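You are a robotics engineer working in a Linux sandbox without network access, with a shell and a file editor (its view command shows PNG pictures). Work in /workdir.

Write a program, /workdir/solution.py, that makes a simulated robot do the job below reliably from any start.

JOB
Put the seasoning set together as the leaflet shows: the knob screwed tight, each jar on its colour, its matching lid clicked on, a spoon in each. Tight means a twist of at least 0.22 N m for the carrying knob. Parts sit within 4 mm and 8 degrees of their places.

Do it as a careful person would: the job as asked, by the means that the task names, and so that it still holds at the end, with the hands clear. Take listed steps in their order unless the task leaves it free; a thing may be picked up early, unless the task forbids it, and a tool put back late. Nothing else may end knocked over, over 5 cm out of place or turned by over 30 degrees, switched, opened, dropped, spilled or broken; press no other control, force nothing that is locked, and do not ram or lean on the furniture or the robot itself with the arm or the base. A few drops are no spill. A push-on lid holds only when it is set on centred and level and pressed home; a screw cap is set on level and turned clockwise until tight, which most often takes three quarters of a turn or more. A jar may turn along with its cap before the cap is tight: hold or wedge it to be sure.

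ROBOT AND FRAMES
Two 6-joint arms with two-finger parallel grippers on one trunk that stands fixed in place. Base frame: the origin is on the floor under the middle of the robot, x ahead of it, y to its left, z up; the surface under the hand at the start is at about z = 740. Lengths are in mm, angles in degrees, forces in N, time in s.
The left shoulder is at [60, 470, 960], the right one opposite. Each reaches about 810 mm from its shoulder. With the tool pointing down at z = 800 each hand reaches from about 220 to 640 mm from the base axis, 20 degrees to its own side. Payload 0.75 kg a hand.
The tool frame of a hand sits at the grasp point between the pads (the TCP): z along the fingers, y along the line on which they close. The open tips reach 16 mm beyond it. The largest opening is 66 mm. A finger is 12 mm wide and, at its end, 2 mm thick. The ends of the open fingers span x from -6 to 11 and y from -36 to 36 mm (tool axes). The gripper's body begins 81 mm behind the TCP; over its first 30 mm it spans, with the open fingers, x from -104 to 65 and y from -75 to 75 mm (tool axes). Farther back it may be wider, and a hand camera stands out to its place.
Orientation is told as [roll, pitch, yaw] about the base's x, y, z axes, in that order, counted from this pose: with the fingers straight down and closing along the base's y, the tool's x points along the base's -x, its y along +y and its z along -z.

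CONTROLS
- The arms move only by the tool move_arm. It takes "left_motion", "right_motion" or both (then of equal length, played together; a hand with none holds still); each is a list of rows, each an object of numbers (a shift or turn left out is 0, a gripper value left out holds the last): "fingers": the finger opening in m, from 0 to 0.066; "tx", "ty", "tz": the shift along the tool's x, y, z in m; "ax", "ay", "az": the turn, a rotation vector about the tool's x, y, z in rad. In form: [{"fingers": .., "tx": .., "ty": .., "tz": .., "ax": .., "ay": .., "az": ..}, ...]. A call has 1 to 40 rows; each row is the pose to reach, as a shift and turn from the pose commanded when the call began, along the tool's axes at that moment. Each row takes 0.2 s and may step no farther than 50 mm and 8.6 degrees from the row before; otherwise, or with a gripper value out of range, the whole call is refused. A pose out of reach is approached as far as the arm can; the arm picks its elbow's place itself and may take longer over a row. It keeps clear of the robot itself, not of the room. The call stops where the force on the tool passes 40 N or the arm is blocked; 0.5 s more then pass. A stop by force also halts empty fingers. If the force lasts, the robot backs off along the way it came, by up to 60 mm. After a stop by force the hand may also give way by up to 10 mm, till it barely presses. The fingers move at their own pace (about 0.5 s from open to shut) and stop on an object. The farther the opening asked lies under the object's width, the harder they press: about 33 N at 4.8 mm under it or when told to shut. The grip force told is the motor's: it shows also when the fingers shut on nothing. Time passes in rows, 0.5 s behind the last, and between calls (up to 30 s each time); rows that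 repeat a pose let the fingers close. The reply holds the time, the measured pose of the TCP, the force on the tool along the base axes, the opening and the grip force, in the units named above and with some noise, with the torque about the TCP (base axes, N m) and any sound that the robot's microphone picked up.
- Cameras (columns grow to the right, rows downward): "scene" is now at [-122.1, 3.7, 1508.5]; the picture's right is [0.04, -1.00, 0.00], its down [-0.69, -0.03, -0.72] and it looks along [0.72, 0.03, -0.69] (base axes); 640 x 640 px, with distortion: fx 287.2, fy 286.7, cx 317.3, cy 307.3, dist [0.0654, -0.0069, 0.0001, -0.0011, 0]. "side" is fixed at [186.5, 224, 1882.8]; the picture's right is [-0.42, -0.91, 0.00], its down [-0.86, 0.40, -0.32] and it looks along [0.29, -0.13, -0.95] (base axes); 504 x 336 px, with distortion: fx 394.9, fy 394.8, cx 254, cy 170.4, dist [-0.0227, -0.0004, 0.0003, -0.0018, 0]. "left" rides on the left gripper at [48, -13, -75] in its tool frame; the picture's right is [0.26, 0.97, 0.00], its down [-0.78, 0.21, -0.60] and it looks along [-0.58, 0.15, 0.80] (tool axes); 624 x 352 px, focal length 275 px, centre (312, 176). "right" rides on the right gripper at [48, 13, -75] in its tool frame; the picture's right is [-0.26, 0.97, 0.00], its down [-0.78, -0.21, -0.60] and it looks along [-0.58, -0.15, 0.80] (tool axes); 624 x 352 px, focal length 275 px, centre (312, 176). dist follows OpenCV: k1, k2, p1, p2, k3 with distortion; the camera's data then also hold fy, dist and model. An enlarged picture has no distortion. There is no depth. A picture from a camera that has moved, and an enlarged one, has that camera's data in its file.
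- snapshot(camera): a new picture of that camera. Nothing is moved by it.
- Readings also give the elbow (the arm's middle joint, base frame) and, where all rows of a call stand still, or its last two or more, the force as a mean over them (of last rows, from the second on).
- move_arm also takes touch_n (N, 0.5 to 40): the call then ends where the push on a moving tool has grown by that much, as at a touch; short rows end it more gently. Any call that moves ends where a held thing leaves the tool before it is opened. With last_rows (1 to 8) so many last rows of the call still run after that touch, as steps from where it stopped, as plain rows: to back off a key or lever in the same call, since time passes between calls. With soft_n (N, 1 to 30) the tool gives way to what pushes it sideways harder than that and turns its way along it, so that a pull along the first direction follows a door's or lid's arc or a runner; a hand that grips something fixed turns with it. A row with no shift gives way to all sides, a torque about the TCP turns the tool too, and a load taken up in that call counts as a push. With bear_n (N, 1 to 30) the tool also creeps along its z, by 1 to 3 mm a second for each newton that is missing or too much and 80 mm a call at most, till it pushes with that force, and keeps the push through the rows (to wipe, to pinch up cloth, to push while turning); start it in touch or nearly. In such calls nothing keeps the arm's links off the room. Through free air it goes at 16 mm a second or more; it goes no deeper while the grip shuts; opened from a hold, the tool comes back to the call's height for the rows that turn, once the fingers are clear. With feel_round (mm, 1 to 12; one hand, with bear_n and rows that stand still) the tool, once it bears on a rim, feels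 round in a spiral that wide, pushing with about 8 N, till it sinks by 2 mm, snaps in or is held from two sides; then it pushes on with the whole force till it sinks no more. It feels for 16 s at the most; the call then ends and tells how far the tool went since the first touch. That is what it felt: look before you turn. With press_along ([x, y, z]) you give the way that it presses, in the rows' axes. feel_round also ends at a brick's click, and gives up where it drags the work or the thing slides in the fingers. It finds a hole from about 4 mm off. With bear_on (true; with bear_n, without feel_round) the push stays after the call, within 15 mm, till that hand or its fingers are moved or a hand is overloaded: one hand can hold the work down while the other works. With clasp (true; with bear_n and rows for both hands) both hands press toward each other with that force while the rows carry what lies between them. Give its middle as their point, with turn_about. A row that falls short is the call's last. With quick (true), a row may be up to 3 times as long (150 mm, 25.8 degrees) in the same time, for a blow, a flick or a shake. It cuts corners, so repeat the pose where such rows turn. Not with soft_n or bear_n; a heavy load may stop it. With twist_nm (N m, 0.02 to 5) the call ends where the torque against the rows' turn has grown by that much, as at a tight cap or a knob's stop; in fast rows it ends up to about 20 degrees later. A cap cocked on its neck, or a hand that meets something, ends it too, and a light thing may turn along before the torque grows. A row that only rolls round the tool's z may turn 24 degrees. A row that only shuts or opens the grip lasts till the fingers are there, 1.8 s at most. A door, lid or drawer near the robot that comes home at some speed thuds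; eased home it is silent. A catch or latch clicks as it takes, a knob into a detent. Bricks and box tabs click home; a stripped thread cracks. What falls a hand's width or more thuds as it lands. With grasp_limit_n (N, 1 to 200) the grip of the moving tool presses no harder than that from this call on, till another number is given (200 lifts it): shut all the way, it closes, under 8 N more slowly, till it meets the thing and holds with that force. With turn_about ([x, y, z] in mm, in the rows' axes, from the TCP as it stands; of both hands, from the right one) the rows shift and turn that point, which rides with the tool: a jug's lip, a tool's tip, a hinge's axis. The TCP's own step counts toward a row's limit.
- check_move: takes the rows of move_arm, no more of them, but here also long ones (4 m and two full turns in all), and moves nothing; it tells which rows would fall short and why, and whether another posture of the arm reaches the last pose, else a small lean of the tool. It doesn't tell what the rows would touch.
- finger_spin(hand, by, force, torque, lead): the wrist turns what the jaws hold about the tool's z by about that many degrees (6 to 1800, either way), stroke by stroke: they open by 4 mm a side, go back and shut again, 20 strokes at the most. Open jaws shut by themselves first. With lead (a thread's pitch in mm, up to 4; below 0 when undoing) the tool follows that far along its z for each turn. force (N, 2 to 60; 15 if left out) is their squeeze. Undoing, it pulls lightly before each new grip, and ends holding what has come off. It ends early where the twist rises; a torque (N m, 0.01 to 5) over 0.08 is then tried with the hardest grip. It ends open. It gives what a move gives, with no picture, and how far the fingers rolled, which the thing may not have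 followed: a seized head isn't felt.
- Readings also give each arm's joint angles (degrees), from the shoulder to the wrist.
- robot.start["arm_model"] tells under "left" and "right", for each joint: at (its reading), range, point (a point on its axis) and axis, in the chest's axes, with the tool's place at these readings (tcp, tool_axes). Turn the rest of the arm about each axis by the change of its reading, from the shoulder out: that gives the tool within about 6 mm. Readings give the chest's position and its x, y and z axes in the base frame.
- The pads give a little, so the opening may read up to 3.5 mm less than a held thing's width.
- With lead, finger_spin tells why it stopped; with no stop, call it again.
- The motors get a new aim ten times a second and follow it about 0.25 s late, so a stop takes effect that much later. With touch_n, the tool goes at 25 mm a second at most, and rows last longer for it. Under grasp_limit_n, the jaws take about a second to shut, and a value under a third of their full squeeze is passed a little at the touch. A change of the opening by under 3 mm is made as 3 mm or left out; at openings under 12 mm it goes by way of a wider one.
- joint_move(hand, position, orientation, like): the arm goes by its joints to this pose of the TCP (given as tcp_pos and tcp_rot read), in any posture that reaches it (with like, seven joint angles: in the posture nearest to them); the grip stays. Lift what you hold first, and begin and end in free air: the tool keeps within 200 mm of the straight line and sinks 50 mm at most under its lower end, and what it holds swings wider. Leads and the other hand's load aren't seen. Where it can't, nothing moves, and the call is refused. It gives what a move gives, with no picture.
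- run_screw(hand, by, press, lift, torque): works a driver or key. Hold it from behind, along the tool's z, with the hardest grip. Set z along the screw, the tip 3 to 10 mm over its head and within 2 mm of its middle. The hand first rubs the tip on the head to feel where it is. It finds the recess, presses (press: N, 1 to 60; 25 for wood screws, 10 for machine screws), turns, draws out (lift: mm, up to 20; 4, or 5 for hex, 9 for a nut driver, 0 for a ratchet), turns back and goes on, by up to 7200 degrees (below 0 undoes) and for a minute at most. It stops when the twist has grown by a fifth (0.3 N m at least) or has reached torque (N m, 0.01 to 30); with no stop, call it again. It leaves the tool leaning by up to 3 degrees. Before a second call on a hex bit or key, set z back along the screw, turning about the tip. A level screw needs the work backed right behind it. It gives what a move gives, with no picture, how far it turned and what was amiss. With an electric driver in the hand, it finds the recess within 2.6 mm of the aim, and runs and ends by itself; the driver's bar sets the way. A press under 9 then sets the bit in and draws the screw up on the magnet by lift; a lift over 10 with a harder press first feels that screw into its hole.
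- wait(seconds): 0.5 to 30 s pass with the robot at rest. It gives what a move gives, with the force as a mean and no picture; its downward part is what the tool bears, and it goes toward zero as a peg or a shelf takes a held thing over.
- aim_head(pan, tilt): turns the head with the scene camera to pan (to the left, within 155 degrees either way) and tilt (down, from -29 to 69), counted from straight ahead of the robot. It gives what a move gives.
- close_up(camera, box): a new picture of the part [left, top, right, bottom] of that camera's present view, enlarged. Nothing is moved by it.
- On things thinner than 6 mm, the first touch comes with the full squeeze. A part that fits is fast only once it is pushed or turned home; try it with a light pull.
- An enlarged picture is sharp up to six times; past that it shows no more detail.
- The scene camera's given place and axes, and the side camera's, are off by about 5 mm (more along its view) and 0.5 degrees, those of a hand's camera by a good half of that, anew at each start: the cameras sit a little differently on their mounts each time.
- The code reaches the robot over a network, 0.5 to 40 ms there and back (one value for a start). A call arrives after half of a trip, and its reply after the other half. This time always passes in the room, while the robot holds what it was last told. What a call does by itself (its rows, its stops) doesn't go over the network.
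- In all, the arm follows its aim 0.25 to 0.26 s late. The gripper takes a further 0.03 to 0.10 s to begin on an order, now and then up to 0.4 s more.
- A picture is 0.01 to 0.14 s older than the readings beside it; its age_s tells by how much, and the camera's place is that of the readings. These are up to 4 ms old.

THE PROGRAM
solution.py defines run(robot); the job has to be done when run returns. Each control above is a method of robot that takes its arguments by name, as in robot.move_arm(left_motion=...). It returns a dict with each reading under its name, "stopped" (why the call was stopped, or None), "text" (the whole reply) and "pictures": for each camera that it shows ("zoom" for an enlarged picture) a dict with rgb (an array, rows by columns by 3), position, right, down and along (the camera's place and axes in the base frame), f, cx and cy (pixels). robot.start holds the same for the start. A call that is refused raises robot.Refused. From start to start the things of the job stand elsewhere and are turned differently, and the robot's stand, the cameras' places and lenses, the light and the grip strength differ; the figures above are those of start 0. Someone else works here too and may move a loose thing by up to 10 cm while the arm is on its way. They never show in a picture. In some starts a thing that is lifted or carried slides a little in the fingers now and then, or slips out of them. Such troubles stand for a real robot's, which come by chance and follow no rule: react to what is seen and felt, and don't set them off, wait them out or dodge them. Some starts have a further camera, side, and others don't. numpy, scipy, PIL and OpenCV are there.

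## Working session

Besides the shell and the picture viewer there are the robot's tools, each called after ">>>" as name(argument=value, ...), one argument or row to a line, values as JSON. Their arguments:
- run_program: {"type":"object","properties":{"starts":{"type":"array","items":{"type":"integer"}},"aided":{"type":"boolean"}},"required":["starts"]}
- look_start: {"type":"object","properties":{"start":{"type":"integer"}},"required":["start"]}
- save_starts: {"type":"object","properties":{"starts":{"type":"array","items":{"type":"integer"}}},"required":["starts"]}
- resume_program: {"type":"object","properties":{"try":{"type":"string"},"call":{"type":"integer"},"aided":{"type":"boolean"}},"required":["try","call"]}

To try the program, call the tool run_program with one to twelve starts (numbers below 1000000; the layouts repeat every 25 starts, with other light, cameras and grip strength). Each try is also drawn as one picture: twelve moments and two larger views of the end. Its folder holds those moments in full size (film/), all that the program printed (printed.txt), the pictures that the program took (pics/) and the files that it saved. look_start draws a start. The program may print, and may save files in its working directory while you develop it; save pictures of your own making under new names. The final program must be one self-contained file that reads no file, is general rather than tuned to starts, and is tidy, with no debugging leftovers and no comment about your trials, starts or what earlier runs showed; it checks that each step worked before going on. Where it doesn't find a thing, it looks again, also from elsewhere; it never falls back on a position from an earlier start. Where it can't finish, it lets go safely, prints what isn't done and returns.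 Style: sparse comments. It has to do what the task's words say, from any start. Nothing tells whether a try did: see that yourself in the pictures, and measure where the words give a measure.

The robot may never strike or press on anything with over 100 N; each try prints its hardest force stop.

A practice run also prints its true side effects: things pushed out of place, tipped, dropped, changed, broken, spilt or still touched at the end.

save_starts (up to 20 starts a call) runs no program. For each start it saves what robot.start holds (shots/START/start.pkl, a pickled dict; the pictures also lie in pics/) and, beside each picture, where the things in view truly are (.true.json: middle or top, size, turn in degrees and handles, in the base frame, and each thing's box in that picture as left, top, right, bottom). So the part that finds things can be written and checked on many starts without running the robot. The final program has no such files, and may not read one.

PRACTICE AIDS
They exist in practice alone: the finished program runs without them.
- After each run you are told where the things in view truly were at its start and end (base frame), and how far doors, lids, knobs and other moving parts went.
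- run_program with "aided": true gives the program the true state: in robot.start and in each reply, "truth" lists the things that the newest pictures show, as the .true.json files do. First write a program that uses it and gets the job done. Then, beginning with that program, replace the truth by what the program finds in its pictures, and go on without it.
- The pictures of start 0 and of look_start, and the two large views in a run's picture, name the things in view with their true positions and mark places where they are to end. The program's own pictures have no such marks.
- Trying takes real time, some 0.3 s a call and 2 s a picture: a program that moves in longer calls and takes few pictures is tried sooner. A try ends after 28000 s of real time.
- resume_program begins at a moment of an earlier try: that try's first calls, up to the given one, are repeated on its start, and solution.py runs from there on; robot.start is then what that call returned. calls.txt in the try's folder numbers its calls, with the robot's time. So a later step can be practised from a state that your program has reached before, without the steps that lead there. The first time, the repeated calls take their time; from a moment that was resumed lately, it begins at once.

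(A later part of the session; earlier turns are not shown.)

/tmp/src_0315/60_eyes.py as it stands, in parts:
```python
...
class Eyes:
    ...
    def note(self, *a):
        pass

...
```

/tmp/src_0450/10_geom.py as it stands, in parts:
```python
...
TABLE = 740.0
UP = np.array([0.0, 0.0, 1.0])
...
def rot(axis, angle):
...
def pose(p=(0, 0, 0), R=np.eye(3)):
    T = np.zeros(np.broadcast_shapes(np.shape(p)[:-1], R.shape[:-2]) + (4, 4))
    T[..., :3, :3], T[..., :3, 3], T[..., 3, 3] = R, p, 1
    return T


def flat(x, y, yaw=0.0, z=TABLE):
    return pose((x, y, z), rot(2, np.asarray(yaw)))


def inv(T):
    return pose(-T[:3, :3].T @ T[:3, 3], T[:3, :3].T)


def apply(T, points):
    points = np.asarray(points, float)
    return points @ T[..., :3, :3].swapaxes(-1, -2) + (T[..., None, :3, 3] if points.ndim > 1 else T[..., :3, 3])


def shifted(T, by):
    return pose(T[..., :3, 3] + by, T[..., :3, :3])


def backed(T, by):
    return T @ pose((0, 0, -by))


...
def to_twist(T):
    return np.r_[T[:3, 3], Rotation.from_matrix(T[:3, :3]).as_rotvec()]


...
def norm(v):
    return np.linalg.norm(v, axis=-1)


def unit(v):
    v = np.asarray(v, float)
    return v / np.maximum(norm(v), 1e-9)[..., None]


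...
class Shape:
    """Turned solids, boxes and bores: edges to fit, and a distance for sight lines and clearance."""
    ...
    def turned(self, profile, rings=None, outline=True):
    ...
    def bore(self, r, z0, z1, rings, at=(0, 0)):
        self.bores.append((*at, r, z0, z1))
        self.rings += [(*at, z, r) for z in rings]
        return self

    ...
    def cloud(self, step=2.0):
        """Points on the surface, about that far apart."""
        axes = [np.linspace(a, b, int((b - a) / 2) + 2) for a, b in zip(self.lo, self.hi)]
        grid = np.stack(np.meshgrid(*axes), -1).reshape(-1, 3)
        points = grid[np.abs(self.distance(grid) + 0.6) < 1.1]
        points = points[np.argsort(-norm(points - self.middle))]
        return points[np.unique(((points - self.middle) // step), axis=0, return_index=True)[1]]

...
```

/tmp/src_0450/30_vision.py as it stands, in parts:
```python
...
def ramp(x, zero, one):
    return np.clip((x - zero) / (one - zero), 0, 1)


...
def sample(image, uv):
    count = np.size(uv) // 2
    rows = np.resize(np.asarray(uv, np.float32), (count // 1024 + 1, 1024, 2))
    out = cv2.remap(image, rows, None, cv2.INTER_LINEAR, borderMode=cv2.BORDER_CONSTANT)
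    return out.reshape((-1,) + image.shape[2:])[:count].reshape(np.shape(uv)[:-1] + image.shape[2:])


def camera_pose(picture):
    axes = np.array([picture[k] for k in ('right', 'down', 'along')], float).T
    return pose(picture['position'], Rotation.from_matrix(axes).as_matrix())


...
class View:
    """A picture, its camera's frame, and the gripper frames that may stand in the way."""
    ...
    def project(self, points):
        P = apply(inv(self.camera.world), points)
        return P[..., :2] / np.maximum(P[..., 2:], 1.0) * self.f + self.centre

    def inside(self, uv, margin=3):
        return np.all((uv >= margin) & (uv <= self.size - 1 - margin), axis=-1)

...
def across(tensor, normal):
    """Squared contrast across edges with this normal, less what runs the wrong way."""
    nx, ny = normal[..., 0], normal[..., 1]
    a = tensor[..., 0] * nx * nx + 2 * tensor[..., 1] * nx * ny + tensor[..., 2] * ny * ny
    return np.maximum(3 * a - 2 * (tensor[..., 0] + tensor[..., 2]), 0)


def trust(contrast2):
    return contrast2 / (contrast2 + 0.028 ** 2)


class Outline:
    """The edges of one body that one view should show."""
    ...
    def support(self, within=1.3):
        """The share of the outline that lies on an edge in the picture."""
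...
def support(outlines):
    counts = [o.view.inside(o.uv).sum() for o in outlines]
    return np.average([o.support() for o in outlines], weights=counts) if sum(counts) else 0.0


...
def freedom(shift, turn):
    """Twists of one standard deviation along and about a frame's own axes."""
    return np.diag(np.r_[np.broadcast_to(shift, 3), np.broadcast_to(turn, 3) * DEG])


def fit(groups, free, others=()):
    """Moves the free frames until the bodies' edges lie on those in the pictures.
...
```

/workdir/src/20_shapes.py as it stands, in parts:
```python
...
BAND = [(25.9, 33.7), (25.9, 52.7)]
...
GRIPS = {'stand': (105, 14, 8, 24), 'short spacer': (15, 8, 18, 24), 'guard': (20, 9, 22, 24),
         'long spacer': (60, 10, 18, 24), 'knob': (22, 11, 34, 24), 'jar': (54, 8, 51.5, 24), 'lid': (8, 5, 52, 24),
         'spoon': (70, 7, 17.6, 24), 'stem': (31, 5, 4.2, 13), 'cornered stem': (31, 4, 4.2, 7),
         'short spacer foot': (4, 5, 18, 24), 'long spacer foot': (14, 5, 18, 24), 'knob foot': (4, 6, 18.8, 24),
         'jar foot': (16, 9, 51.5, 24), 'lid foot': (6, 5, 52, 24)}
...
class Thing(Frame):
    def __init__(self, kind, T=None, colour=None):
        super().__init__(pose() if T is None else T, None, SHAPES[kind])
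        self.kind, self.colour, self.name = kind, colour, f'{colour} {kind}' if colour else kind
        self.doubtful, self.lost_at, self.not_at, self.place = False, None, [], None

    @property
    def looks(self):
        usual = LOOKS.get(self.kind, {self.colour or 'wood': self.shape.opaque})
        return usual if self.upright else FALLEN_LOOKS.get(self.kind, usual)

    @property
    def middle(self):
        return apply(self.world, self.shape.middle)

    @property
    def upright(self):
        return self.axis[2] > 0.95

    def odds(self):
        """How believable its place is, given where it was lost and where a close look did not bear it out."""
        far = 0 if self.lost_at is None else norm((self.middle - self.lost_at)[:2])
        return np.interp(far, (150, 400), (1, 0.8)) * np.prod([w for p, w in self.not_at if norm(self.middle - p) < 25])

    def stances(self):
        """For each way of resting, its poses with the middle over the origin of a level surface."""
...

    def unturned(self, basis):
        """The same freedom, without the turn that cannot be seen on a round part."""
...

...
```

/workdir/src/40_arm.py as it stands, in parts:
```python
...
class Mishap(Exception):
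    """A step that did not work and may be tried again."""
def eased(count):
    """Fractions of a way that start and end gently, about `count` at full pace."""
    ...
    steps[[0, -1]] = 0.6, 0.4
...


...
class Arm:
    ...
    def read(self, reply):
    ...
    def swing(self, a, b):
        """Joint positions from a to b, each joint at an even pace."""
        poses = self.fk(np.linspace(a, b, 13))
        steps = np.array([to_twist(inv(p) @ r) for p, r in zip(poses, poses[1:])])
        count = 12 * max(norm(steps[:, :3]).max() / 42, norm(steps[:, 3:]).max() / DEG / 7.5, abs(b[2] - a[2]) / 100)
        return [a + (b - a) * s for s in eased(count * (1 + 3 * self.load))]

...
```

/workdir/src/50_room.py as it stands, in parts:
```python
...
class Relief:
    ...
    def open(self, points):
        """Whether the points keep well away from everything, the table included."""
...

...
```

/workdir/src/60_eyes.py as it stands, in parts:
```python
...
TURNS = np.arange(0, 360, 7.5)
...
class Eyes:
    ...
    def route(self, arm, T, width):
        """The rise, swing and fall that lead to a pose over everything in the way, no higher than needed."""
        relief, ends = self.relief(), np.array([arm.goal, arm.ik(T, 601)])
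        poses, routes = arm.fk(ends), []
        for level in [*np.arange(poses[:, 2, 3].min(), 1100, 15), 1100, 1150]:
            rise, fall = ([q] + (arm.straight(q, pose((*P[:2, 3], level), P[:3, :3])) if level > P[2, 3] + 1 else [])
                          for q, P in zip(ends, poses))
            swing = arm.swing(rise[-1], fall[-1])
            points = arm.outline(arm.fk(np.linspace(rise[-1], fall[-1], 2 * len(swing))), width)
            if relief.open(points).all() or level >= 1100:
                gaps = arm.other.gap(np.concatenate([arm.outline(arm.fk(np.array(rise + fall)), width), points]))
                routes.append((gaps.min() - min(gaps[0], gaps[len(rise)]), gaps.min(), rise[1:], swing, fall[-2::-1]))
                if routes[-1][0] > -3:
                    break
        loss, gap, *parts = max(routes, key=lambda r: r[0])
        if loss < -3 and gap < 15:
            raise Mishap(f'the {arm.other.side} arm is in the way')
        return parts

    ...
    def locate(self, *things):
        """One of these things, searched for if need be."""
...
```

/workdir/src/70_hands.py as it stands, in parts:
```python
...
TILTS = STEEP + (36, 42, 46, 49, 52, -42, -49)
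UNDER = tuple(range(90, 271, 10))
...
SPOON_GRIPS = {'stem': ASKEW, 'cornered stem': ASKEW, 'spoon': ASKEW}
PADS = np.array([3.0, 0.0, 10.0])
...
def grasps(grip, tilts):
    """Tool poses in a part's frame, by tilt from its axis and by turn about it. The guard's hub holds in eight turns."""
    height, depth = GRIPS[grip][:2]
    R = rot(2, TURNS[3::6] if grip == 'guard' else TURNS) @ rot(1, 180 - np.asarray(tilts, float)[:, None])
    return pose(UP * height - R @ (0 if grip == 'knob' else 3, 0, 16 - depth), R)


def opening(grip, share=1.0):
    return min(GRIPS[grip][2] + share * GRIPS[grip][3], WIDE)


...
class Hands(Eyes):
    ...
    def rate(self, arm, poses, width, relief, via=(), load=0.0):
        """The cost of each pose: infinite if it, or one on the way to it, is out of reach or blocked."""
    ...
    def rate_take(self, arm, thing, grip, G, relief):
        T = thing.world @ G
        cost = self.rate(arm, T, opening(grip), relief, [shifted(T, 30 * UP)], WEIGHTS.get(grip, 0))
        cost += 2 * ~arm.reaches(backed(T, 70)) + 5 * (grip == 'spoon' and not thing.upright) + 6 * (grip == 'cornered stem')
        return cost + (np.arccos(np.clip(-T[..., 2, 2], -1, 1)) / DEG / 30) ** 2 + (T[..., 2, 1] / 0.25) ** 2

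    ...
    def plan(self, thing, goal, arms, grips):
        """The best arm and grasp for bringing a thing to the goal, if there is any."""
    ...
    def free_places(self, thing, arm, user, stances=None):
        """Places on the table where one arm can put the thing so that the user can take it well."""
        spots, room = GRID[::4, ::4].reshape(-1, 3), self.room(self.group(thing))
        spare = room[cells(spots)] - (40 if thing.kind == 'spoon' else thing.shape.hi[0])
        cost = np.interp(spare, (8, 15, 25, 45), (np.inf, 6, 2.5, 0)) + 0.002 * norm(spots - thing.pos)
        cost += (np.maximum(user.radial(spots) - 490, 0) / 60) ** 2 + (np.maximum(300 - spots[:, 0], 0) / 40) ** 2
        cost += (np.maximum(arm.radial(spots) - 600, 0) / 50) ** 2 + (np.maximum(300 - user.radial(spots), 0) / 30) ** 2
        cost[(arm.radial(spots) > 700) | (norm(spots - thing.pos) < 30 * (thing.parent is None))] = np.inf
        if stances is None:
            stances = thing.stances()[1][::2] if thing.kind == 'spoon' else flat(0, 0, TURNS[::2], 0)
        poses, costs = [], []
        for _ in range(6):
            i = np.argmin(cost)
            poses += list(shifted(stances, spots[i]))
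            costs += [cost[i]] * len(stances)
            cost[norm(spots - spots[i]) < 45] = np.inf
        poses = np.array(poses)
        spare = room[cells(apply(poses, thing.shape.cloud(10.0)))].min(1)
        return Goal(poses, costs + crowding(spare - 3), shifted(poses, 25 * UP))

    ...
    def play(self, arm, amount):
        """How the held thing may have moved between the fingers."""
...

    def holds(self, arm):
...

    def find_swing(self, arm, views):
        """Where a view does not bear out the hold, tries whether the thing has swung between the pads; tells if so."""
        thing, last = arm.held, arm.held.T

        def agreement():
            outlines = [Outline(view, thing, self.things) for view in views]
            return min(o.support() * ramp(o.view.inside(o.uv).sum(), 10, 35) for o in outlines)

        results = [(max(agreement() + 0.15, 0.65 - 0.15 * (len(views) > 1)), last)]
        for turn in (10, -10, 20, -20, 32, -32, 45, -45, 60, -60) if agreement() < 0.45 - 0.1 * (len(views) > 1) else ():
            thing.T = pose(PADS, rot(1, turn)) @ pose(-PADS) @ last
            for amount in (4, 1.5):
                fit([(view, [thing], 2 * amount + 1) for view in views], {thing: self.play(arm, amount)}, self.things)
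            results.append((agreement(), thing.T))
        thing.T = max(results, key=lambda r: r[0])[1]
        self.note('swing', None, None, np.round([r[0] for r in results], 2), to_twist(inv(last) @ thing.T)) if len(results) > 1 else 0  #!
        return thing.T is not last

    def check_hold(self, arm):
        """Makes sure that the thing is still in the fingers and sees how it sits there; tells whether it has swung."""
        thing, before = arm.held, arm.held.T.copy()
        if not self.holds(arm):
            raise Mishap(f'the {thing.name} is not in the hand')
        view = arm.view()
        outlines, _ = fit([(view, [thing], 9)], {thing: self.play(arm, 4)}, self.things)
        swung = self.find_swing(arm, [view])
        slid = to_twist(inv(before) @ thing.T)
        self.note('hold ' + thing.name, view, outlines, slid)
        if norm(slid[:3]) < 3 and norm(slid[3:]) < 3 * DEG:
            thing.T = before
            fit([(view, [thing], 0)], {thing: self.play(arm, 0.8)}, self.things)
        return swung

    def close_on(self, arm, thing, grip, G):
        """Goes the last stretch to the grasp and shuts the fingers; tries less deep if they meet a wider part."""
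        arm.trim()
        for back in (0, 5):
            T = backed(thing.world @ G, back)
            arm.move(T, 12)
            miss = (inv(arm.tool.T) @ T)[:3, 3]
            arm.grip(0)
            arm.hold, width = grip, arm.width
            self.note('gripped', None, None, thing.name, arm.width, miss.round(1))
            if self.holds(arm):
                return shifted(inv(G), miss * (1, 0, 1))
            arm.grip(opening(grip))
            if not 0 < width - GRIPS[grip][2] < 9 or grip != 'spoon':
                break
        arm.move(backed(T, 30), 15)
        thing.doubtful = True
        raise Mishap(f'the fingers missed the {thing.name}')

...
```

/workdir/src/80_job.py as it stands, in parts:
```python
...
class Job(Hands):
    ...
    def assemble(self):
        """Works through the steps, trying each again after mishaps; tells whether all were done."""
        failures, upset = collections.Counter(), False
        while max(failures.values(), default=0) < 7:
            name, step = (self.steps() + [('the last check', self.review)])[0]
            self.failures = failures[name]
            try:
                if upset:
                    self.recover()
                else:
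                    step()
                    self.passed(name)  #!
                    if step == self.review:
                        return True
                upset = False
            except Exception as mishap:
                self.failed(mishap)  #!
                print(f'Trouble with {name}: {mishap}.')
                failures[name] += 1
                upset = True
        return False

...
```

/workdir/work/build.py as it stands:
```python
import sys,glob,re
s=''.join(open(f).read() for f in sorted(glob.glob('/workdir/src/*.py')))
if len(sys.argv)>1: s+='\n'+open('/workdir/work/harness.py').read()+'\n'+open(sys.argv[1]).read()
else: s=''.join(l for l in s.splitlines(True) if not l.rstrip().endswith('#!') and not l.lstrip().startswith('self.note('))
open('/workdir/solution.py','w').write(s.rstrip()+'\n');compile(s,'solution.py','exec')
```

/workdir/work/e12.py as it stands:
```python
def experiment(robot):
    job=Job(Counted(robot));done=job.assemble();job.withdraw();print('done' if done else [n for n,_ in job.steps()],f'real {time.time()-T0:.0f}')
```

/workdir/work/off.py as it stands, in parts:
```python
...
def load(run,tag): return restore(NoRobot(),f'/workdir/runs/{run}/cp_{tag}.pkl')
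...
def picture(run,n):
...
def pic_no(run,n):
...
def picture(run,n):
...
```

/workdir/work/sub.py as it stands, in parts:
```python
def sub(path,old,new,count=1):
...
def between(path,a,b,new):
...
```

View /workdir/work/t.png

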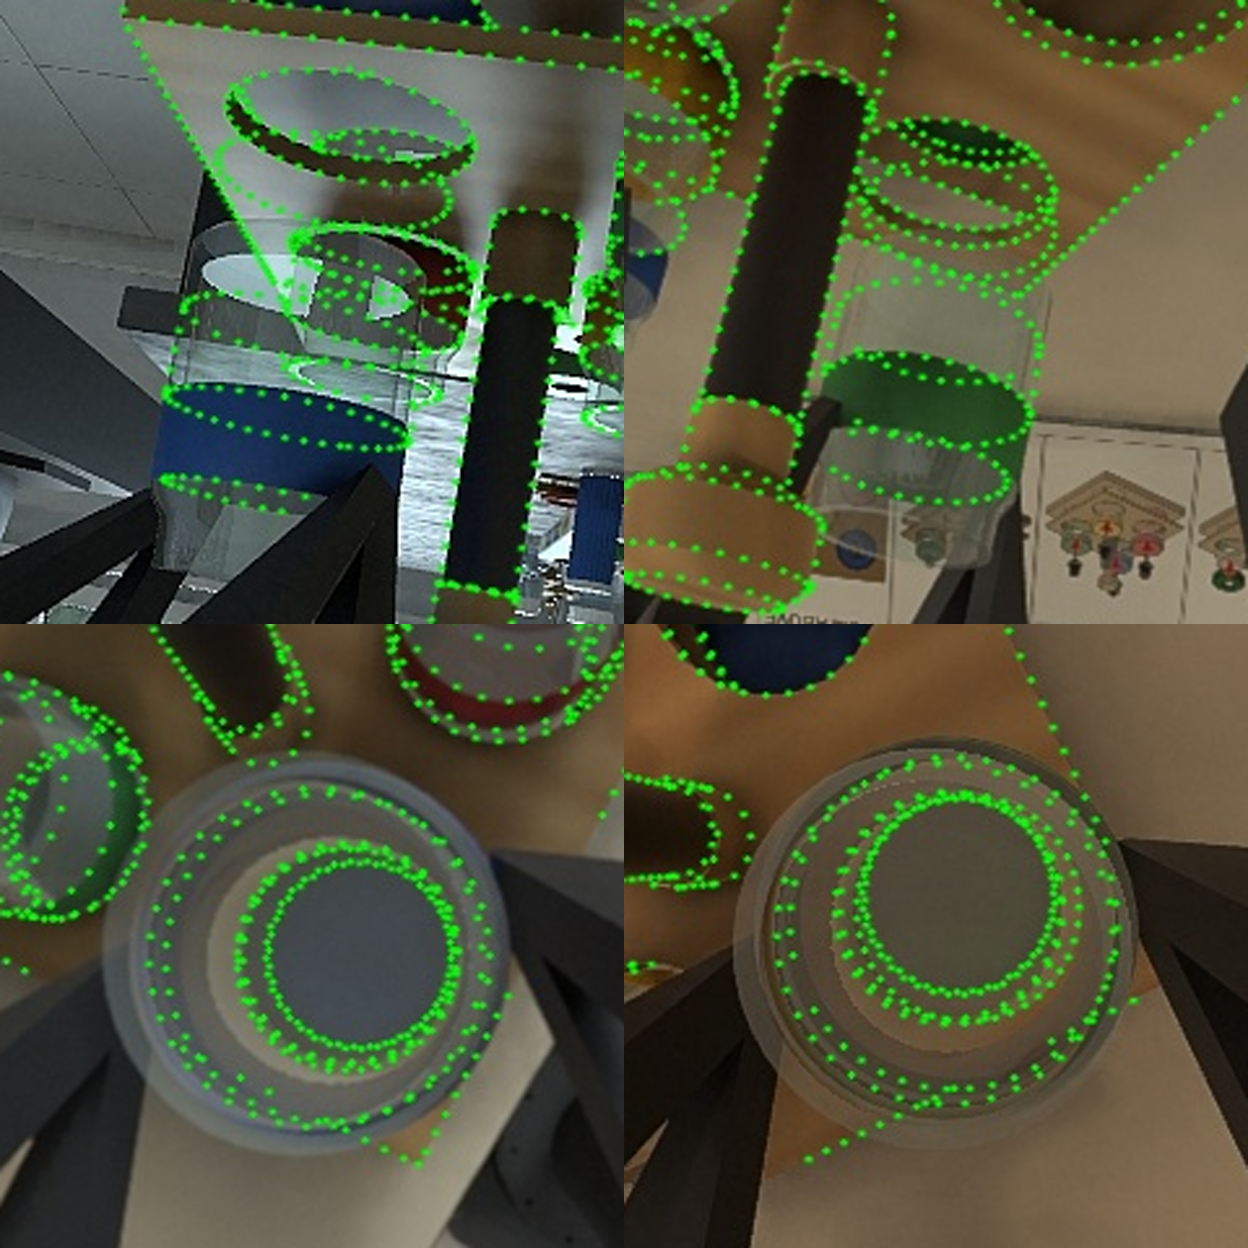

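```bash
cd /workdir; ls runs/041_start55/cp_rec* runs/041_start63/cp_rec*; grep -n "== rec" runs/041_start55/log.txt runs/041_start63/log.txt; cat > /tmp/a.py <<'E'
exec(open('/workdir/work/off.py').read())
def jar(rings):
    return Shape(Shape().turned(BAND).bore(25, 0, 70, ())).turned(BAND).turned([(25.5, 0), (25.5, 58), (22.7, 62), (22.7, 70)], rings=rings, outline=False)
ims=[]
for run,tag,calls in (('041_start55','rec2',(508,510)),('041_start63','rec1',(416,418))):
    job=load(run,tag);arm=job.right;t=arm.held
    if t is None: print('none',run,tag);continue
    T0_=t.T.copy()
    for c in calls:
        D=picture(run,pic_no(run,c));arm.locate(camera_pose(D)@inv(arm.mount));v=View(D,arm.camera,list(arm.fingers.values()))
        for rings in ([(25.5,0),(22.7,70)],[(25.5,0),(22.7,70),(20.3,70)]):
            t.shape=jar(rings);out=[]
            for dz in range(-4,27,3):
                t.T=T0_@pose((0,0,dz))
                for a in (2,1): o,_=fit([(v,[t],3)],{t:t.unturned(freedom((a,a,0.3),(1,1,0)))},job.things)
                out.append((dz,round(support(o),2)))
            print(run,c,len(rings),out)
        t.T=T0_@pose((0,0,19))
        for a in (2,1): o,_=fit([(v,[t],3)],{t:t.unturned(freedom((a,a,1),(1,1,0)))},job.things)
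        print(to_twist(inv(T0_)@t.T),t.T[:3,3])
        # radial profile at the level of the lip
        a=np.linspace(0,2*np.pi,90);rs=np.arange(17,27,.25)
        prof=[]
        for r in rs:
            uv=v.project(apply(t.world,np.c_[r*np.cos(a),r*np.sin(a),70+0*a]));c0=v.project(apply(t.world,(0,0,70)))
            prof.append(np.mean(trust(across(sample(v.tensor,uv),unit(uv-c0)))))
        print(' '.join(f'{r:.2f}:{p:.2f}' for r,p in zip(rs,prof)))
E
python3 /tmp/a.py
```

```text
runs/041_start55/cp_rec1.pkl
runs/041_start55/cp_rec2.pkl
runs/041_start55/cp_rec3.pkl
runs/041_start63/cp_rec1.pkl
runs/041_start63/cp_rec2.pkl
runs/041_start55/log.txt:230:== rec1 call 439 t=644.6 real=760 incalls=681
runs/041_start55/log.txt:277:== rec2 call 521 t=761.8 real=925 incalls=832
runs/041_start55/log.txt:356:== rec3 call 643 t=935.6 real=1125 incalls=1017
runs/041_start63/log.txt:205:== rec1 call 394 t=612.2 real=723 incalls=646
runs/041_start63/log.txt:229:== rec2 call 429 t=662.0 real=791 incalls=703
041_start55 508 2 [(-4, np.float64(0.71)), (-1, np.float64(0.74)), (2, np.float64(0.81)), (5, np.float64(0.85)), (8, np.float64(0.83)), (11, np.float64(0.76)), (14, np.float64(0.62)), (17, np.float64(0.72)), (20, np.float64(0.56)), (23, np.float64(0.47)), (26, np.float64(0.43))]
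041_start55 508 3 [(-4, np.float64(0.7)), (-1, np.float64(0.64)), (2, np.float64(0.75)), (5, np.float64(0.82)), (8, np.float64(0.81)), (11, np.float64(0.81)), (14, np.float64(0.79)), (17, np.float64(0.68)), (20, np.float64(0.68)), (23, np.float64(0.5)), (26, np.float64(0.38))]
[ 0.54 -2.06 11.77 -0.01 -0.   -0.  ] [-26.97   0.3   59.03]
17.00:0.56 17.25:0.60 17.50:0.62 17.75:0.55 18.00:0.52 18.25:0.58 18.50:0.60 18.75:0.50 19.00:0.34 19.25:0.36 19.50:0.53 19.75:0.55 20.00:0.61 20.25:0.77 20.50:0.72 20.75:0.67 21.00:0.53 21.25:0.43 21.50:0.48 21.75:0.60 22.00:0.78 22.25:0.89 22.50:0.94 22.75:0.92 23.00:0.89 23.25:0.80 23.50:0.52 23.75:0.19 24.00:0.12 24.25:0.12 24.50:0.11 24.75:0.11 25.00:0.12 25.25:0.16 25.50:0.20 25.75:0.19 26.00:0.18 26.25:0.17 26.50:0.15 26.75:0.11
041_start55 510 2 [(-4, np.float64(0.73)), (-1, np.float64(0.71)), (2, np.float64(0.77)), (5, np.float64(0.72)), (8, np.float64(0.78)), (11, np.float64(0.78)), (14, np.float64(0.67)), (17, np.float64(0.81)), (20, np.float64(0.81)), (23, np.float64(0.57)), (26, np.float64(0.45))]
041_start55 510 3 [(-4, np.float64(0.69)), (-1, np.float64(0.7)), (2, np.float64(0.78)), (5, np.float64(0.67)), (8, np.float64(0.82)), (11, np.float64(0.73)), (14, np.float64(0.8)), (17, np.float64(0.8)), (20, np.float64(0.79)), (23, np.float64(0.55)), (26, np.float64(0.46))]
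[-0.09  1.89 17.14  0.04  0.01 -0.  ] [-23.91  -3.55  54.49]
17.00:0.40 17.25:0.41 17.50:0.45 17.75:0.52 18.00:0.72 18.25:0.77 18.50:0.67 18.75:0.50 19.00:0.50 19.25:0.57 19.50:0.66 19.75:0.64 20.00:0.69 20.25:0.72 20.50:0.67 20.75:0.55 21.00:0.45 21.25:0.45 21.50:0.48 21.75:0.47 22.00:0.51 22.25:0.72 22.50:0.81 22.75:0.79 23.00:0.66 23.25:0.47 23.50:0.29 23.75:0.16 24.00:0.13 24.25:0.13 24.50:0.10 24.75:0.08 25.00:0.08 25.25:0.10 25.50:0.10 25.75:0.10 26.00:0.10 26.25:0.11 26.50:0.12 26.75:0.12
none 041_start63 rec1
```

```bash
cd /workdir; grep -v "calibrate\|^\[[0-9]*\] \(found\|stage\|measure\|in \|hold\)" runs/041_start64/log.txt | sed -n 1,110p | cut -c1-150
```

```text
   true stand [504. -57. -88.] est [500.6 -62.6]
   true stand [545.  -7. -84.] est [500.6 -62.6]
** FAILED Mishap('the things do not look right from the left hand')
** recover
== rec1 call 30 t=57.6 real=86 incalls=64
== finding_the_stand call 84 t=162.2 real=246 incalls=155
[105] examine yellow jar 0.39 0.47 [ 325. -395.  775.] [0. 0. 1.]
[105] examine yellow jar 0.18 0.47 [ 325. -395.  775.] [0. 0. 1.]
[109] examine spoon 0.33 0.22 [ 237. -547.  761.] [-0.9   0.26 -0.34]
[109] examine spoon 0.17 0.22 [ 237. -547.  761.] [-0.9   0.26 -0.34]
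[131] examine spoon 0.65 0.7 [408. 399. 754.] [-0.69  0.7  -0.17]
[131] examine spoon 0.18 0.7 [408. 399. 754.] [-0.69  0.7  -0.17]
== finding_the_parts call 131 t=282.6 real=372 incalls=244
[131] station [360. -80.] ['red jar'] [-34.05 -32.84]
[131] relocate red jar right jar 0.5
[134] sight red jar 0.77 [ 0.4  1.1 -0.7]
[136] sight red jar 0.73 [-0.3 -0.5 -0.5]
[139] gripped red jar 51.1 [ 1.   0.7 -1.2]
[147] fetch stand ('right', 5.0, array([ 0.57,  0.44, -0.69]))
[149] sight stand 0.87 [ 2.  -0.  -0.8]
[151] sight stand 0.78 [-0.4  1.2  0. ]
   true stand [547.  -6. -84.] est [545.5  -2.1]
[154] gripped stand 6.8 [ 1.  -0.2 -0.5]
   true stand [509. -42. -92.] est [501.5 -41.1]
   true stand [362. -79.   4.] est [363.6 -77.8]
== moving_the_stand call 172 t=342.2 real=434 incalls=301
[172] fetch short spacer None
[172] relocate short spacer left short spacer 5.5
[174] sight short spacer 0.67 [ 1.7  0.9 -0.3]
[176] sight short spacer 0.71 [-0.1  0.1 -0.5]
[179] gripped short spacer 16.6 [-0.6 -0.2  0.1]
[182] STOP stopped in row 5 (left hand): the held thing left the tool; the commanded pose is now the measured one
** FAILED Mishap('the left arm did not get through: stopped in row 5 (left hand): the held thing left the tool; the commanded pose is now the measured
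** recover
== rec2 call 183 t=356.1 real=447 incalls=314
[197] examine short spacer 0.63 0.6 [285. 453. 747.] [0.99 0.11 0.04]
[197] examine short spacer 0.69 0.6 [285. 453. 747.] [0.99 0.11 0.04]
[197] fetch short spacer None
** FAILED Mishap('the short spacer cannot be taken where it is')
** recover
== rec3 call 197 t=367.9 real=466 incalls=328
[210] examine short spacer 0.57 0.6 [285. 452. 746.] [1.   0.05 0.03]
[210] examine short spacer 0.24 0.6 [285. 452. 746.] [1.   0.05 0.03]
[210] fetch short spacer None
** FAILED Mishap('the short spacer cannot be taken where it is')
** recover
== rec4 call 210 t=383.3 real=486 incalls=345
[223] examine short spacer 0.54 0.51 [280. 450. 754.] [ 0.07 -0.04 -1.  ]
[223] examine short spacer 0.33 0.51 [280. 450. 754.] [ 0.07 -0.04 -1.  ]
[223] fetch short spacer None
[223] relocate short spacer left short spacer foot 20.5
[225] sight short spacer 0.44 [-3.4 -0.6  0.9]
[227] sight short spacer 0.47 [2.7 0.7 1.3]
[229] gripped short spacer 0.0 [-1.1  0.1  0.4]
** FAILED Mishap('the fingers missed the short spacer')
** recover
== rec5 call 231 t=407.1 real=510 incalls=365
[246] examine short spacer 0.62 0.56 [284. 453. 746.] [0.99 0.11 0.  ]
[246] examine short spacer 0.37 0.56 [284. 453. 746.] [0.99 0.11 0.  ]
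[246] fetch short spacer None
[246] relocate short spacer left short spacer foot 22.3
[249] sight short spacer 0.59 [ 0.8 -0.5 -0.8]
** FAILED Mishap('the short spacer cannot be taken where it is')
** recover
== rec6 call 249 t=431.0 real=537 incalls=386
[262] examine short spacer 0.59 0.58 [285. 452. 746.] [-0.99 -0.15 -0.  ]
[262] examine short spacer 0.34 0.58 [285. 452. 746.] [-0.99 -0.15 -0.  ]
[262] fetch short spacer None
[262] relocate short spacer left short spacer foot 21.2
[264] sight short spacer 0.57 [-0.3  0.  -0.4]
** FAILED Mishap('the short spacer cannot be taken where it is')
** recover
== rec7 call 264 t=447.6 real=559 incalls=403
[277] examine short spacer 0.54 0.53 [285. 452. 746.] [-0.98 -0.18 -0.02]
[277] examine short spacer 0.08 0.53 [285. 452. 746.] [-0.98 -0.18 -0.02]
[277] fetch short spacer None
[277] relocate short spacer left short spacer foot 22.9
[280] sight short spacer 0.5 [-0.6  2.   0.8]
[282] sight short spacer 0.56 [-0.4 -0.1 -0.6]
[285] gripped short spacer 15.8 [ 1.2  0.1 -1.1]
[287] handover short spacer 11.6 [[0.41, -0.71, -0.57], [420.0, -60.0, 1010.0]] [-0.05  0.61 -0.79] [ 0.  0. -1.]
[289] swing [0.65 0.42 0.43 0.29 0.2  0.33 0.05 0.45 0.2  0.61 0.24] [0. 0. 0. 0. 0. 0.]
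[292] take short spacer 0.63 0.75 0.0 [ 2.5  2.9  2.5 -0.6 -0.1 -0.2]
[294] take short spacer 0.74 0.81 [ 2.   2.8  2.7 -1.  -0.3 -0.1]
[297] gripped short spacer 15.8 [2.7 0.2 3.8]
[308] fetch short spacer ('right', 1.4, array([ 0.,  0., -1.]))
[310] sight short spacer 0.75 [-0.6  0.5 -0.2]
[312] sight short spacer 0.74 [ 0.1 -0.3 -0.6]
[315] gripped short spacer 15.8 [ 0.2 -0.7  0.9]
[330] down 36.0 [-0.7 -0.2 -0.7]
[334] inspect short spacer 0.86 0.76 0.76 [-0.3  1.1 -0.5  0.5  2.2  0. ]
== short_spacer call 334 t=534.5 real=654 incalls=489
[334] fetch guard ('left', 2.8, array([ 0.43,  0.18, -0.88]))
[338] sight guard 0.89 [0.6 1.1 0.5]
[340] sight guard 0.9 [-0.  -0.9 -0.3]
[343] gripped guard 19.4 [-0.  -0.5  1. ]
[346] STOP stopped in row 5 (left hand): the held thing left the tool; the commanded pose is now the measured one
** FAILED Mishap('the left arm did not get through: stopped in row 5 (left hand): the held thing left the tool; the commanded pose is now the measured
** recover
== rec8 call 347 t=552.1 real=670 incalls=503
[357] fetch guard ('left', 2.8, array([ 0.43,  0.18, -0.88]))
[359] sight guard 0.88 [ 2.2  0.6 -1.1]
[361] sight guard 0.91 [-0.2  0.1 -0.4]
[364] gripped guard 19.8 [0.3 0.8 0.9]
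[379] down 0.0 [0.1 0.3 0.5]
[383] inspect guard 0.82 0.86 0.86 [ 0.   0.2  0.6 -0.1  0.1  0.3]
== guard call 383 t=593.3 real=724 incalls=553
[383] fetch long spacer None
[383] relocate long spacer left long spacer 5.3
[386] sight long spacer 0.82 [ 0.6 -0.6 -0.4]
```

```bash
cd /workdir; python3 - <<'E'
import cv2,numpy as np,glob
r='runs/041_start64/'
a=cv2.imread(r+'map_rec3.png');b=[cv2.imread(f) for f in sorted(glob.glob(r+'n0197*'))+glob.glob(r+'n0249*')]
a=cv2.resize(a[180:360,50:370],(624,352),interpolation=cv2.INTER_NEAREST)
cv2.imwrite('work/t.png',np.vstack([np.hstack([a,b[0]]),np.hstack(b[1:3])]))
E
grep -n -B6 -A3 "green lid cannot" runs/041_start64/log.txt | cut -c1-150
```

```text
382-[727] press 6 [0.2 0.3 0.5] [-3.1, -2.5, 11.0] False
383-[728] SOUND snap
384-[728] press 11 [ 0.3  0.3 -0.4] [-3.6, -4.0, 17.6] True
385-[732] inspect yellow lid 0.34 0.0 0.82 0.0 0.84 0.75 0.8 0.34 0.78 0.82 [-0.   0.5  1.8 -0.2  1.   0. ]
386-== yellow_lid call 732 t=1127.0 real=1266 incalls=1062
387-[732] fetch green lid None
388:** FAILED Mishap('the green lid cannot be taken where it is')
389-** recover
390-== rec9 call 732 t=1127.0 real=1266 incalls=1062
391-[746] examine green lid 0.39 0.88 [ 647. -122.  747.] [0. 0. 1.]
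392-[746] examine green lid 0.24 0.88 [ 647. -122.  747.] [0. 0. 1.]
393-[746] fetch green lid ('right', 25.0, array([ 0.46,  0.19, -0.87]))
394-[746] relocate green lid right lid 4.4
395-[748] sight green lid 0.94 [-1.3 -0.7 -0.9]
396:** FAILED Mishap('the green lid cannot be taken where it is')
397-** recover
398-== rec10 call 748 t=1152.3 real=1291 incalls=1083
399-[761] examine green lid 0.54 0.87 [ 646. -123.  747.] [0. 0. 1.]
```

View /workdir/work/t.png

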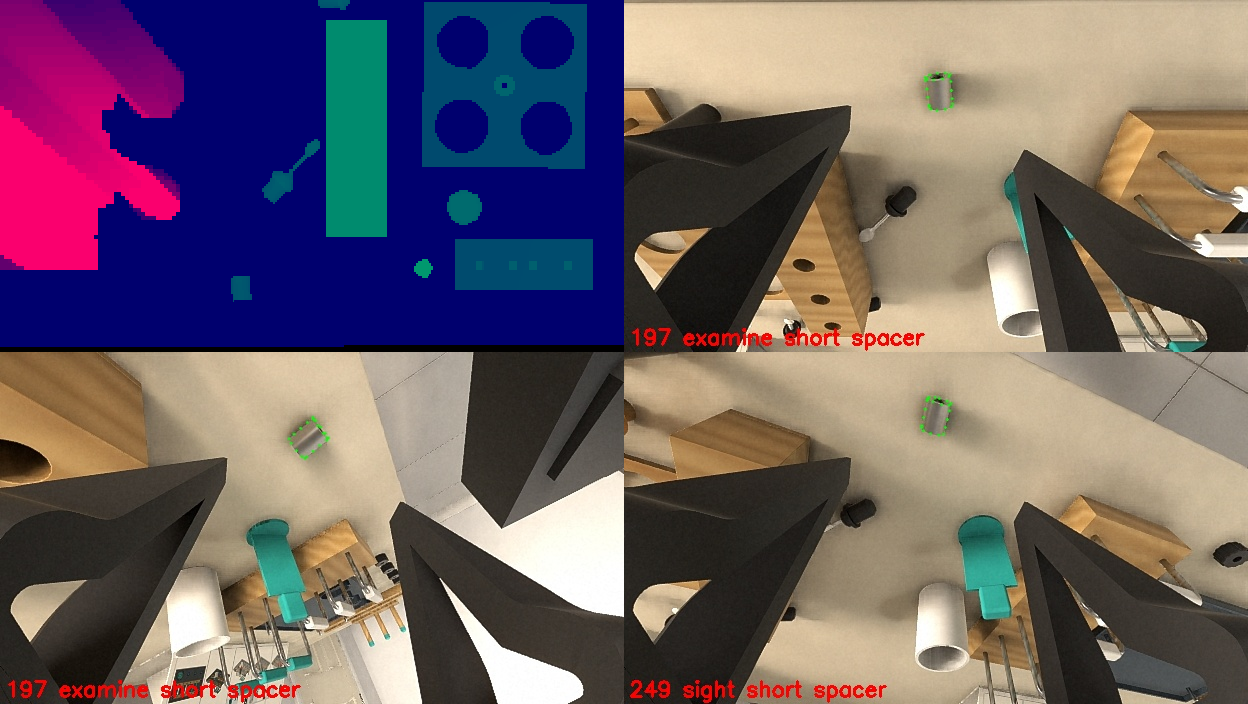

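```bash
cd /workdir; cat > /tmp/ed1.py <<'E'
import sys;sys.path.insert(0,'/workdir/work')
from sub import *
H='/workdir/src/70_hands.py'
sub(H,"""        T = thing.world @ G
        cost = self.rate(arm, T, opening(grip), relief""","""        T = thing.grounded @ G
        cost = self.rate(arm, T, opening(grip), relief""")
sub('/workdir/src/20_shapes.py','''    def odds(self):''','''    @property
    def grounded(self):
        """Its pose without the few millimetres by which it seems to miss the table."""
        gap = apply(self.world, self.shape.cloud())[:, 2].min() - TABLE
        return shifted(self.world, -gap * UP * (gap < 4))

    def odds(self):''')
between(H,"        thing, before = arm.held, arm.held.T.copy()\n","    def close_on",'''        thing, before, view, results = arm.held, arm.held.T, None, []
        if not self.holds(arm):
            raise Mishap(f'the {thing.name} is not in the hand')
        view = arm.view()
        for amount, radius, trusted in ((0.8, 0, 0.1), (4, 9, 0)):
            thing.T = before
            outlines, _ = fit([(view, [thing], radius)], {thing: self.play(arm, amount)}, self.things)
            results.append((support(outlines) + trusted, thing.T))
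        thing.T = max(results, key=lambda r: r[0])[1]
        self.note('hold ' + thing.name, view, [Outline(view, thing, self.things)], to_twist(inv(before) @ thing.T), np.round([r[0] for r in results], 2))
        return self.find_swing(arm, [view])

'''.replace("thing, before, view, results = arm.held, arm.held.T, None, []","thing, before, results = arm.held, arm.held.T, []"))
between(H,"    def find_swing","    def check_hold",'''    def find_swing(self, arm, views):
        """Where a view does not bear out the hold, tries whether the thing has swung or slid far; tells if so."""
        thing, last = arm.held, arm.held.T

        def agreement():
            outlines = [Outline(view, thing, self.things) for view in views]
            return min(o.support() * ramp(o.view.inside(o.uv).sum(), 10, 35) for o in outlines)

        results = [(max(agreement() + 0.15, 0.65 - 0.15 * (len(views) > 1)), last)]
        guesses = [pose(PADS, rot(1, turn)) @ pose(-PADS) @ last for turn in (10, -10, 20, -20, 32, -32, 45, -45, 60, -60)]
        guesses += [backed(last, slide) for slide in (7, -7, 13, -13, 19, -19) if len(views) > 1]
        for thing.T in guesses if agreement() < 0.45 - 0.05 * (len(views) > 1) else ():
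            for amount in (4, 1.5):
                fit([(view, [thing], 2 * amount + 1) for view in views], {thing: self.play(arm, amount)}, self.things)
            results.append((agreement(), thing.T))
        thing.T = max(results, key=lambda r: r[0])[1]
        self.note('swing', None, None, np.round([r[0] for r in results], 2), to_twist(inv(last) @ thing.T)) if len(results) > 1 else 0  #!
        return thing.T is not last

''')
E
cat work/sub.py; python3 /tmp/ed1.py; cat > /tmp/a.py <<'E'
exec(open('/workdir/work/off.py').read())
job=load('041_start64','finding_the_parts')
job.clutter[:]=0
keep=job.parts
import time
for name in ('red lid','red jar','knob','short spacer','long spacer','spoon'):
    t=job.parts[name];job.things=[t];print(name, 'cloud low',t.shape.cloud()[:,2].min())
    for way,st in enumerate(t.stances()):
        if name=='spoon' and way==0: continue
        rows=[]
        for x,y in ((250,-450),(300,-250),(250,0),(450,0),(600,0),(650,-120),(690,-80),(700,0),(720,-300),(750,-500)):
            r=''
            for T in st[::max(1,len(st)//4)][:4]:
                t.T=shifted(T,(x,y,TABLE))
                grips = SPOON_GRIPS if t.kind == 'spoon' else {t.kind: TILTS}
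                p=job.plan(t,None,job.arms,grips)
                q=None if t.upright or t.kind=='spoon' else job.plan(t, None, job.arms, {t.kind + ' foot': UNDER})
                r+='%d'%min(9,p.cost//5) if p else 'f' if q else '-'
            rows.append(f'{r:5}')
        print('  way',way,*rows)
E
time python3 /tmp/a.py
```

```text
def sub(path,old,new,count=1):
    p=__import__('os').path.join('/workdir',path);s=open(p).read()
    assert s.count(old)>=1,('NOT FOUND',path,old[:70])
    assert count!=1 or s.count(old)==1,('MANY',path,old[:70])
    open(p,'w').write(s.replace(old,new))
def between(path,a,b,new):
    p=__import__('os').path.join('/workdir',path);s=open(p).read();i=s.index(a);j=s.index(b,i) if b else len(s)
    open(p,'w').write(s[:i]+new+s[j:])
red lid cloud low 0.0
  way 0 0     0     0     0     0     0     -     -     0     0    
  way 1 f     f     f     f     f     f     -     -     f     f    
  way 2 00f0  00f0  00f1  f000  f100  ff00  f---  ----  ff01  ff0f 
red jar cloud low 0.0
  way 0 0     0     0     0     0     0     1     -     0     0    
  way 1 00f0  00f0  00f0  f000  f111  ff01  f-1-  ----  ff0-  f-0- 
  way 2 f     f     f     f     f     f     f     -     f     f    
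knob cloud low 0.0
  way 0 0     0     0     0     0     0     -     -     0     0    
  way 1 00ff  00ff  00ff  f000  ff00  ff-0  f---  ----  ff-0  f-00 
  way 2 0000  0000  00ff  f000  --00  ff-0  ----  ----  f--0  f-00 
  way 3 f     f     f     f     f     f     -     -     f     f    
short spacer cloud low 0.0
  way 0 0     0     0     0     0     0     -     -     0     0    
  way 1 ffff  ffff  ffff  ffff  ----  f---  ----  ----  f---  f--- 
long spacer cloud low 0.0
  way 0 0     0     0     0     0     0     0     -     0     0    
  way 1 ffff  ffff  ffff  ff-f  ----  f---  ----  ----  f---  f--- 
spoon cloud low 0.0
  way 1 0000  0000  0000  0000  1111  0101  23--  ----  0101  0101 
real	0m22.141s
user	0m21.030s
sys	0m1.366s
```

```bash
cd /workdir; ls shots | tr '\n' ' '; python3 - <<'E'
import json,glob,numpy as np,collections
R=collections.defaultdict(list)
for s in range(15):
    seen={}
    for f in glob.glob(f'shots/{s}/**/*.true.json',recursive=True):
        d=json.load(open(f));d=d if isinstance(d,list) else d.get('things',d)
        for t in d: seen[(t['name'],tuple(np.round(t.get('centre',t.get('middle',[0,0,0])))))]=t
    for (n,c),t in seen.items():
        r=min(np.hypot(c[0]-60,c[1]-470),np.hypot(c[0]-60,c[1]+470))
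        R[n.split()[-1] if 'jar' in n or 'lid' in n else n].append((round(r),s,int(c[0]),int(c[1])))
for n,v in R.items(): print(n,sorted(v)[-5:])
E
```

```text
0 1 10 11 12 13 14 2 3 4 5 6 7 8 9 seasoning stand base [(641, 0, 511, -15), (641, 2, 524, 28), (641, 12, 567, -78), (678, 9, 629, -101), (686, 5, 563, -3)]
short spacer [(488, 4, 460, 190), (493, 1, 394, 107), (517, 13, 299, 11), (532, 7, 417, 76), (701, 9, 714, 218)]
guard [(549, 9, 490, 129), (553, 12, 493, 126), (556, 1, 535, 181), (599, 7, 537, 108), (642, 4, 595, 115)]
long spacer [(497, 5, 314, 43), (574, 2, 617, 330), (609, 1, 652, 329), (619, 9, 492, -26), (667, 12, 638, 137)]
jar [(676, 11, 628, -103), (697, 7, 679, -149), (699, 5, 693, -174), (713, 3, 624, -34), (733, 0, 683, -83)]
stopper spoon [(673, 8, 618, 94), (677, 5, 659, 155), (678, 9, 730, 367), (693, 7, 680, 160), (714, 10, 635, 47)]
carrying knob [(523, 1, 300, 5), (533, 4, 311, 0), (556, 8, 375, 12), (564, 6, 510, -130), (657, 3, 626, 136)]
lid [(613, 7, 657, -329), (634, 10, 680, -337), (644, 3, 602, -122), (660, 4, 634, -145), (680, 14, 646, -126)]
```

```bash
cd /workdir; cat > /tmp/ed2.py <<'E'
import sys;sys.path.insert(0,'/workdir/work')
from sub import *
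H='/workdir/src/70_hands.py'
between(H,"    height, depth = GRIPS[grip][:2]\n","def opening",'''    (height, depth), tilts = GRIPS[grip][:2], np.asarray(tilts, float)[:, None]
    if grip == 'lid':
        height = height + 1.6 * ramp(np.abs(tilts), 10, 36)[..., None]
    R = rot(2, TURNS[3::6] if grip == 'guard' else TURNS) @ rot(1, 180 - tilts)
    return pose(UP * height - R @ (0 if grip == 'knob' else 3, 0, 16 - depth), R)


''')
sub(H,"+ 0.002 * norm(spots - thing.pos)","+ 0.006 * norm(spots - thing.pos)")
sub('/workdir/src/40_arm.py',"eased(count * (1 + 3 * self.load))]","eased(count * (2.4 if self.held else 1))]")
sub('/workdir/src/40_arm.py','"""Joint positions from a to b, each joint at an even pace."""','"""Joint positions from a to b, each joint at an even pace; a gentle one if a thing is carried."""')
sub('/workdir/src/60_eyes.py',"np.linspace(rise[-1], fall[-1], 2 * len(swing))","np.linspace(rise[-1], fall[-1], len(swing) * (1 if arm.held else 2))")
sub('/workdir/src/80_job.py',"default=0) < 7:","default=0) < 10:")
E
python3 /tmp/ed2.py; cat > /tmp/a.py <<'E'
exec(open('/workdir/work/off.py').read())
job=load('041_start64','finding_the_parts')
job.clutter[:]=0
for name in ('red lid','red jar','knob','short spacer','long spacer','guard'):
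    t=job.parts[name];job.things=[t];r=[]
    for rad in range(640,770,10):
        t.T=flat(60+rad*np.cos(.6),-470+rad*np.sin(.6))
        p=job.plan(t,None,[job.right],{t.kind:TILTS})
        r.append(f'{rad}:{p.cost:.0f}' if p else '-')
    print(name,*r)
E
python3 /tmp/a.py; python3 - <<'E'
import pickle
s=pickle.load(open('/workdir/shots/0/start.pkl','rb'))
print([j['range'] for j in s['arm_model']['right']['joints']] if 'joints' in s['arm_model']['right'] else s['arm_model']['right'])
E
```

```text
red lid 640:1 650:1 660:1 670:1 680:1 690:2 700:2 710:2 720:3 730:4 - - -
red jar 640:1 650:1 660:1 670:1 680:2 690:2 700:2 710:3 720:3 730:4 740:5 - -
knob 640:1 650:1 660:1 670:1 680:1 690:2 700:2 710:3 720:3 730:4 - - -
short spacer 640:1 650:1 660:1 670:1 680:1 690:2 700:2 710:3 720:3 730:4 - - -
long spacer 640:1 650:1 660:1 670:1 680:2 690:2 700:2 710:2 720:3 730:4 740:5 - -
guard 640:1 650:1 660:2 670:2 680:2 690:2 700:3 710:3 720:4 730:5 - - -
{'at': [42.11, 13.67, 0.0, 86.62, 0.0, 80.62, 41.86], 'range': [[-175.0, 175.0], [-104.0, 70.0], [0.0, 0.0], [2.0, 178.0], [-175.0, 175.0], [-105.0, 126.0], [-175.0, 175.0]], 'point': [[60.0, -470.0, -48.1], [60.0, -470.0, 0.0], [60.0, -470.0, 0.0], [155.5, -383.6, 277.4], [301.5, -251.7, 241.7], [374.5, -185.7, 223.8], [373.2, -186.8, 119.1]], 'axis': [[0.0, 0.0, 1.0], [-0.6706, 0.7418, 0.0], [0.0, 0.0, 0.0], [-0.6706, 0.7418, 0.0], [0.7299, 0.6598, -0.1787], [-0.6706, 0.7418, 0.0], [-0.0118, -0.0107, -0.9999]], 'slides': [False, False, False, False, False, False, False], 'tcp': [372.2, -187.8, 24.1], 'tool_axes': [[-0.9999, -0.0036, 0.0111], [-0.0037, 0.9999, -0.0107], [-0.011, -0.0107, -0.9999]]}
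```

```bash
cd /workdir; python3 work/build.py work/e12.py
```

```text
(no output)
```

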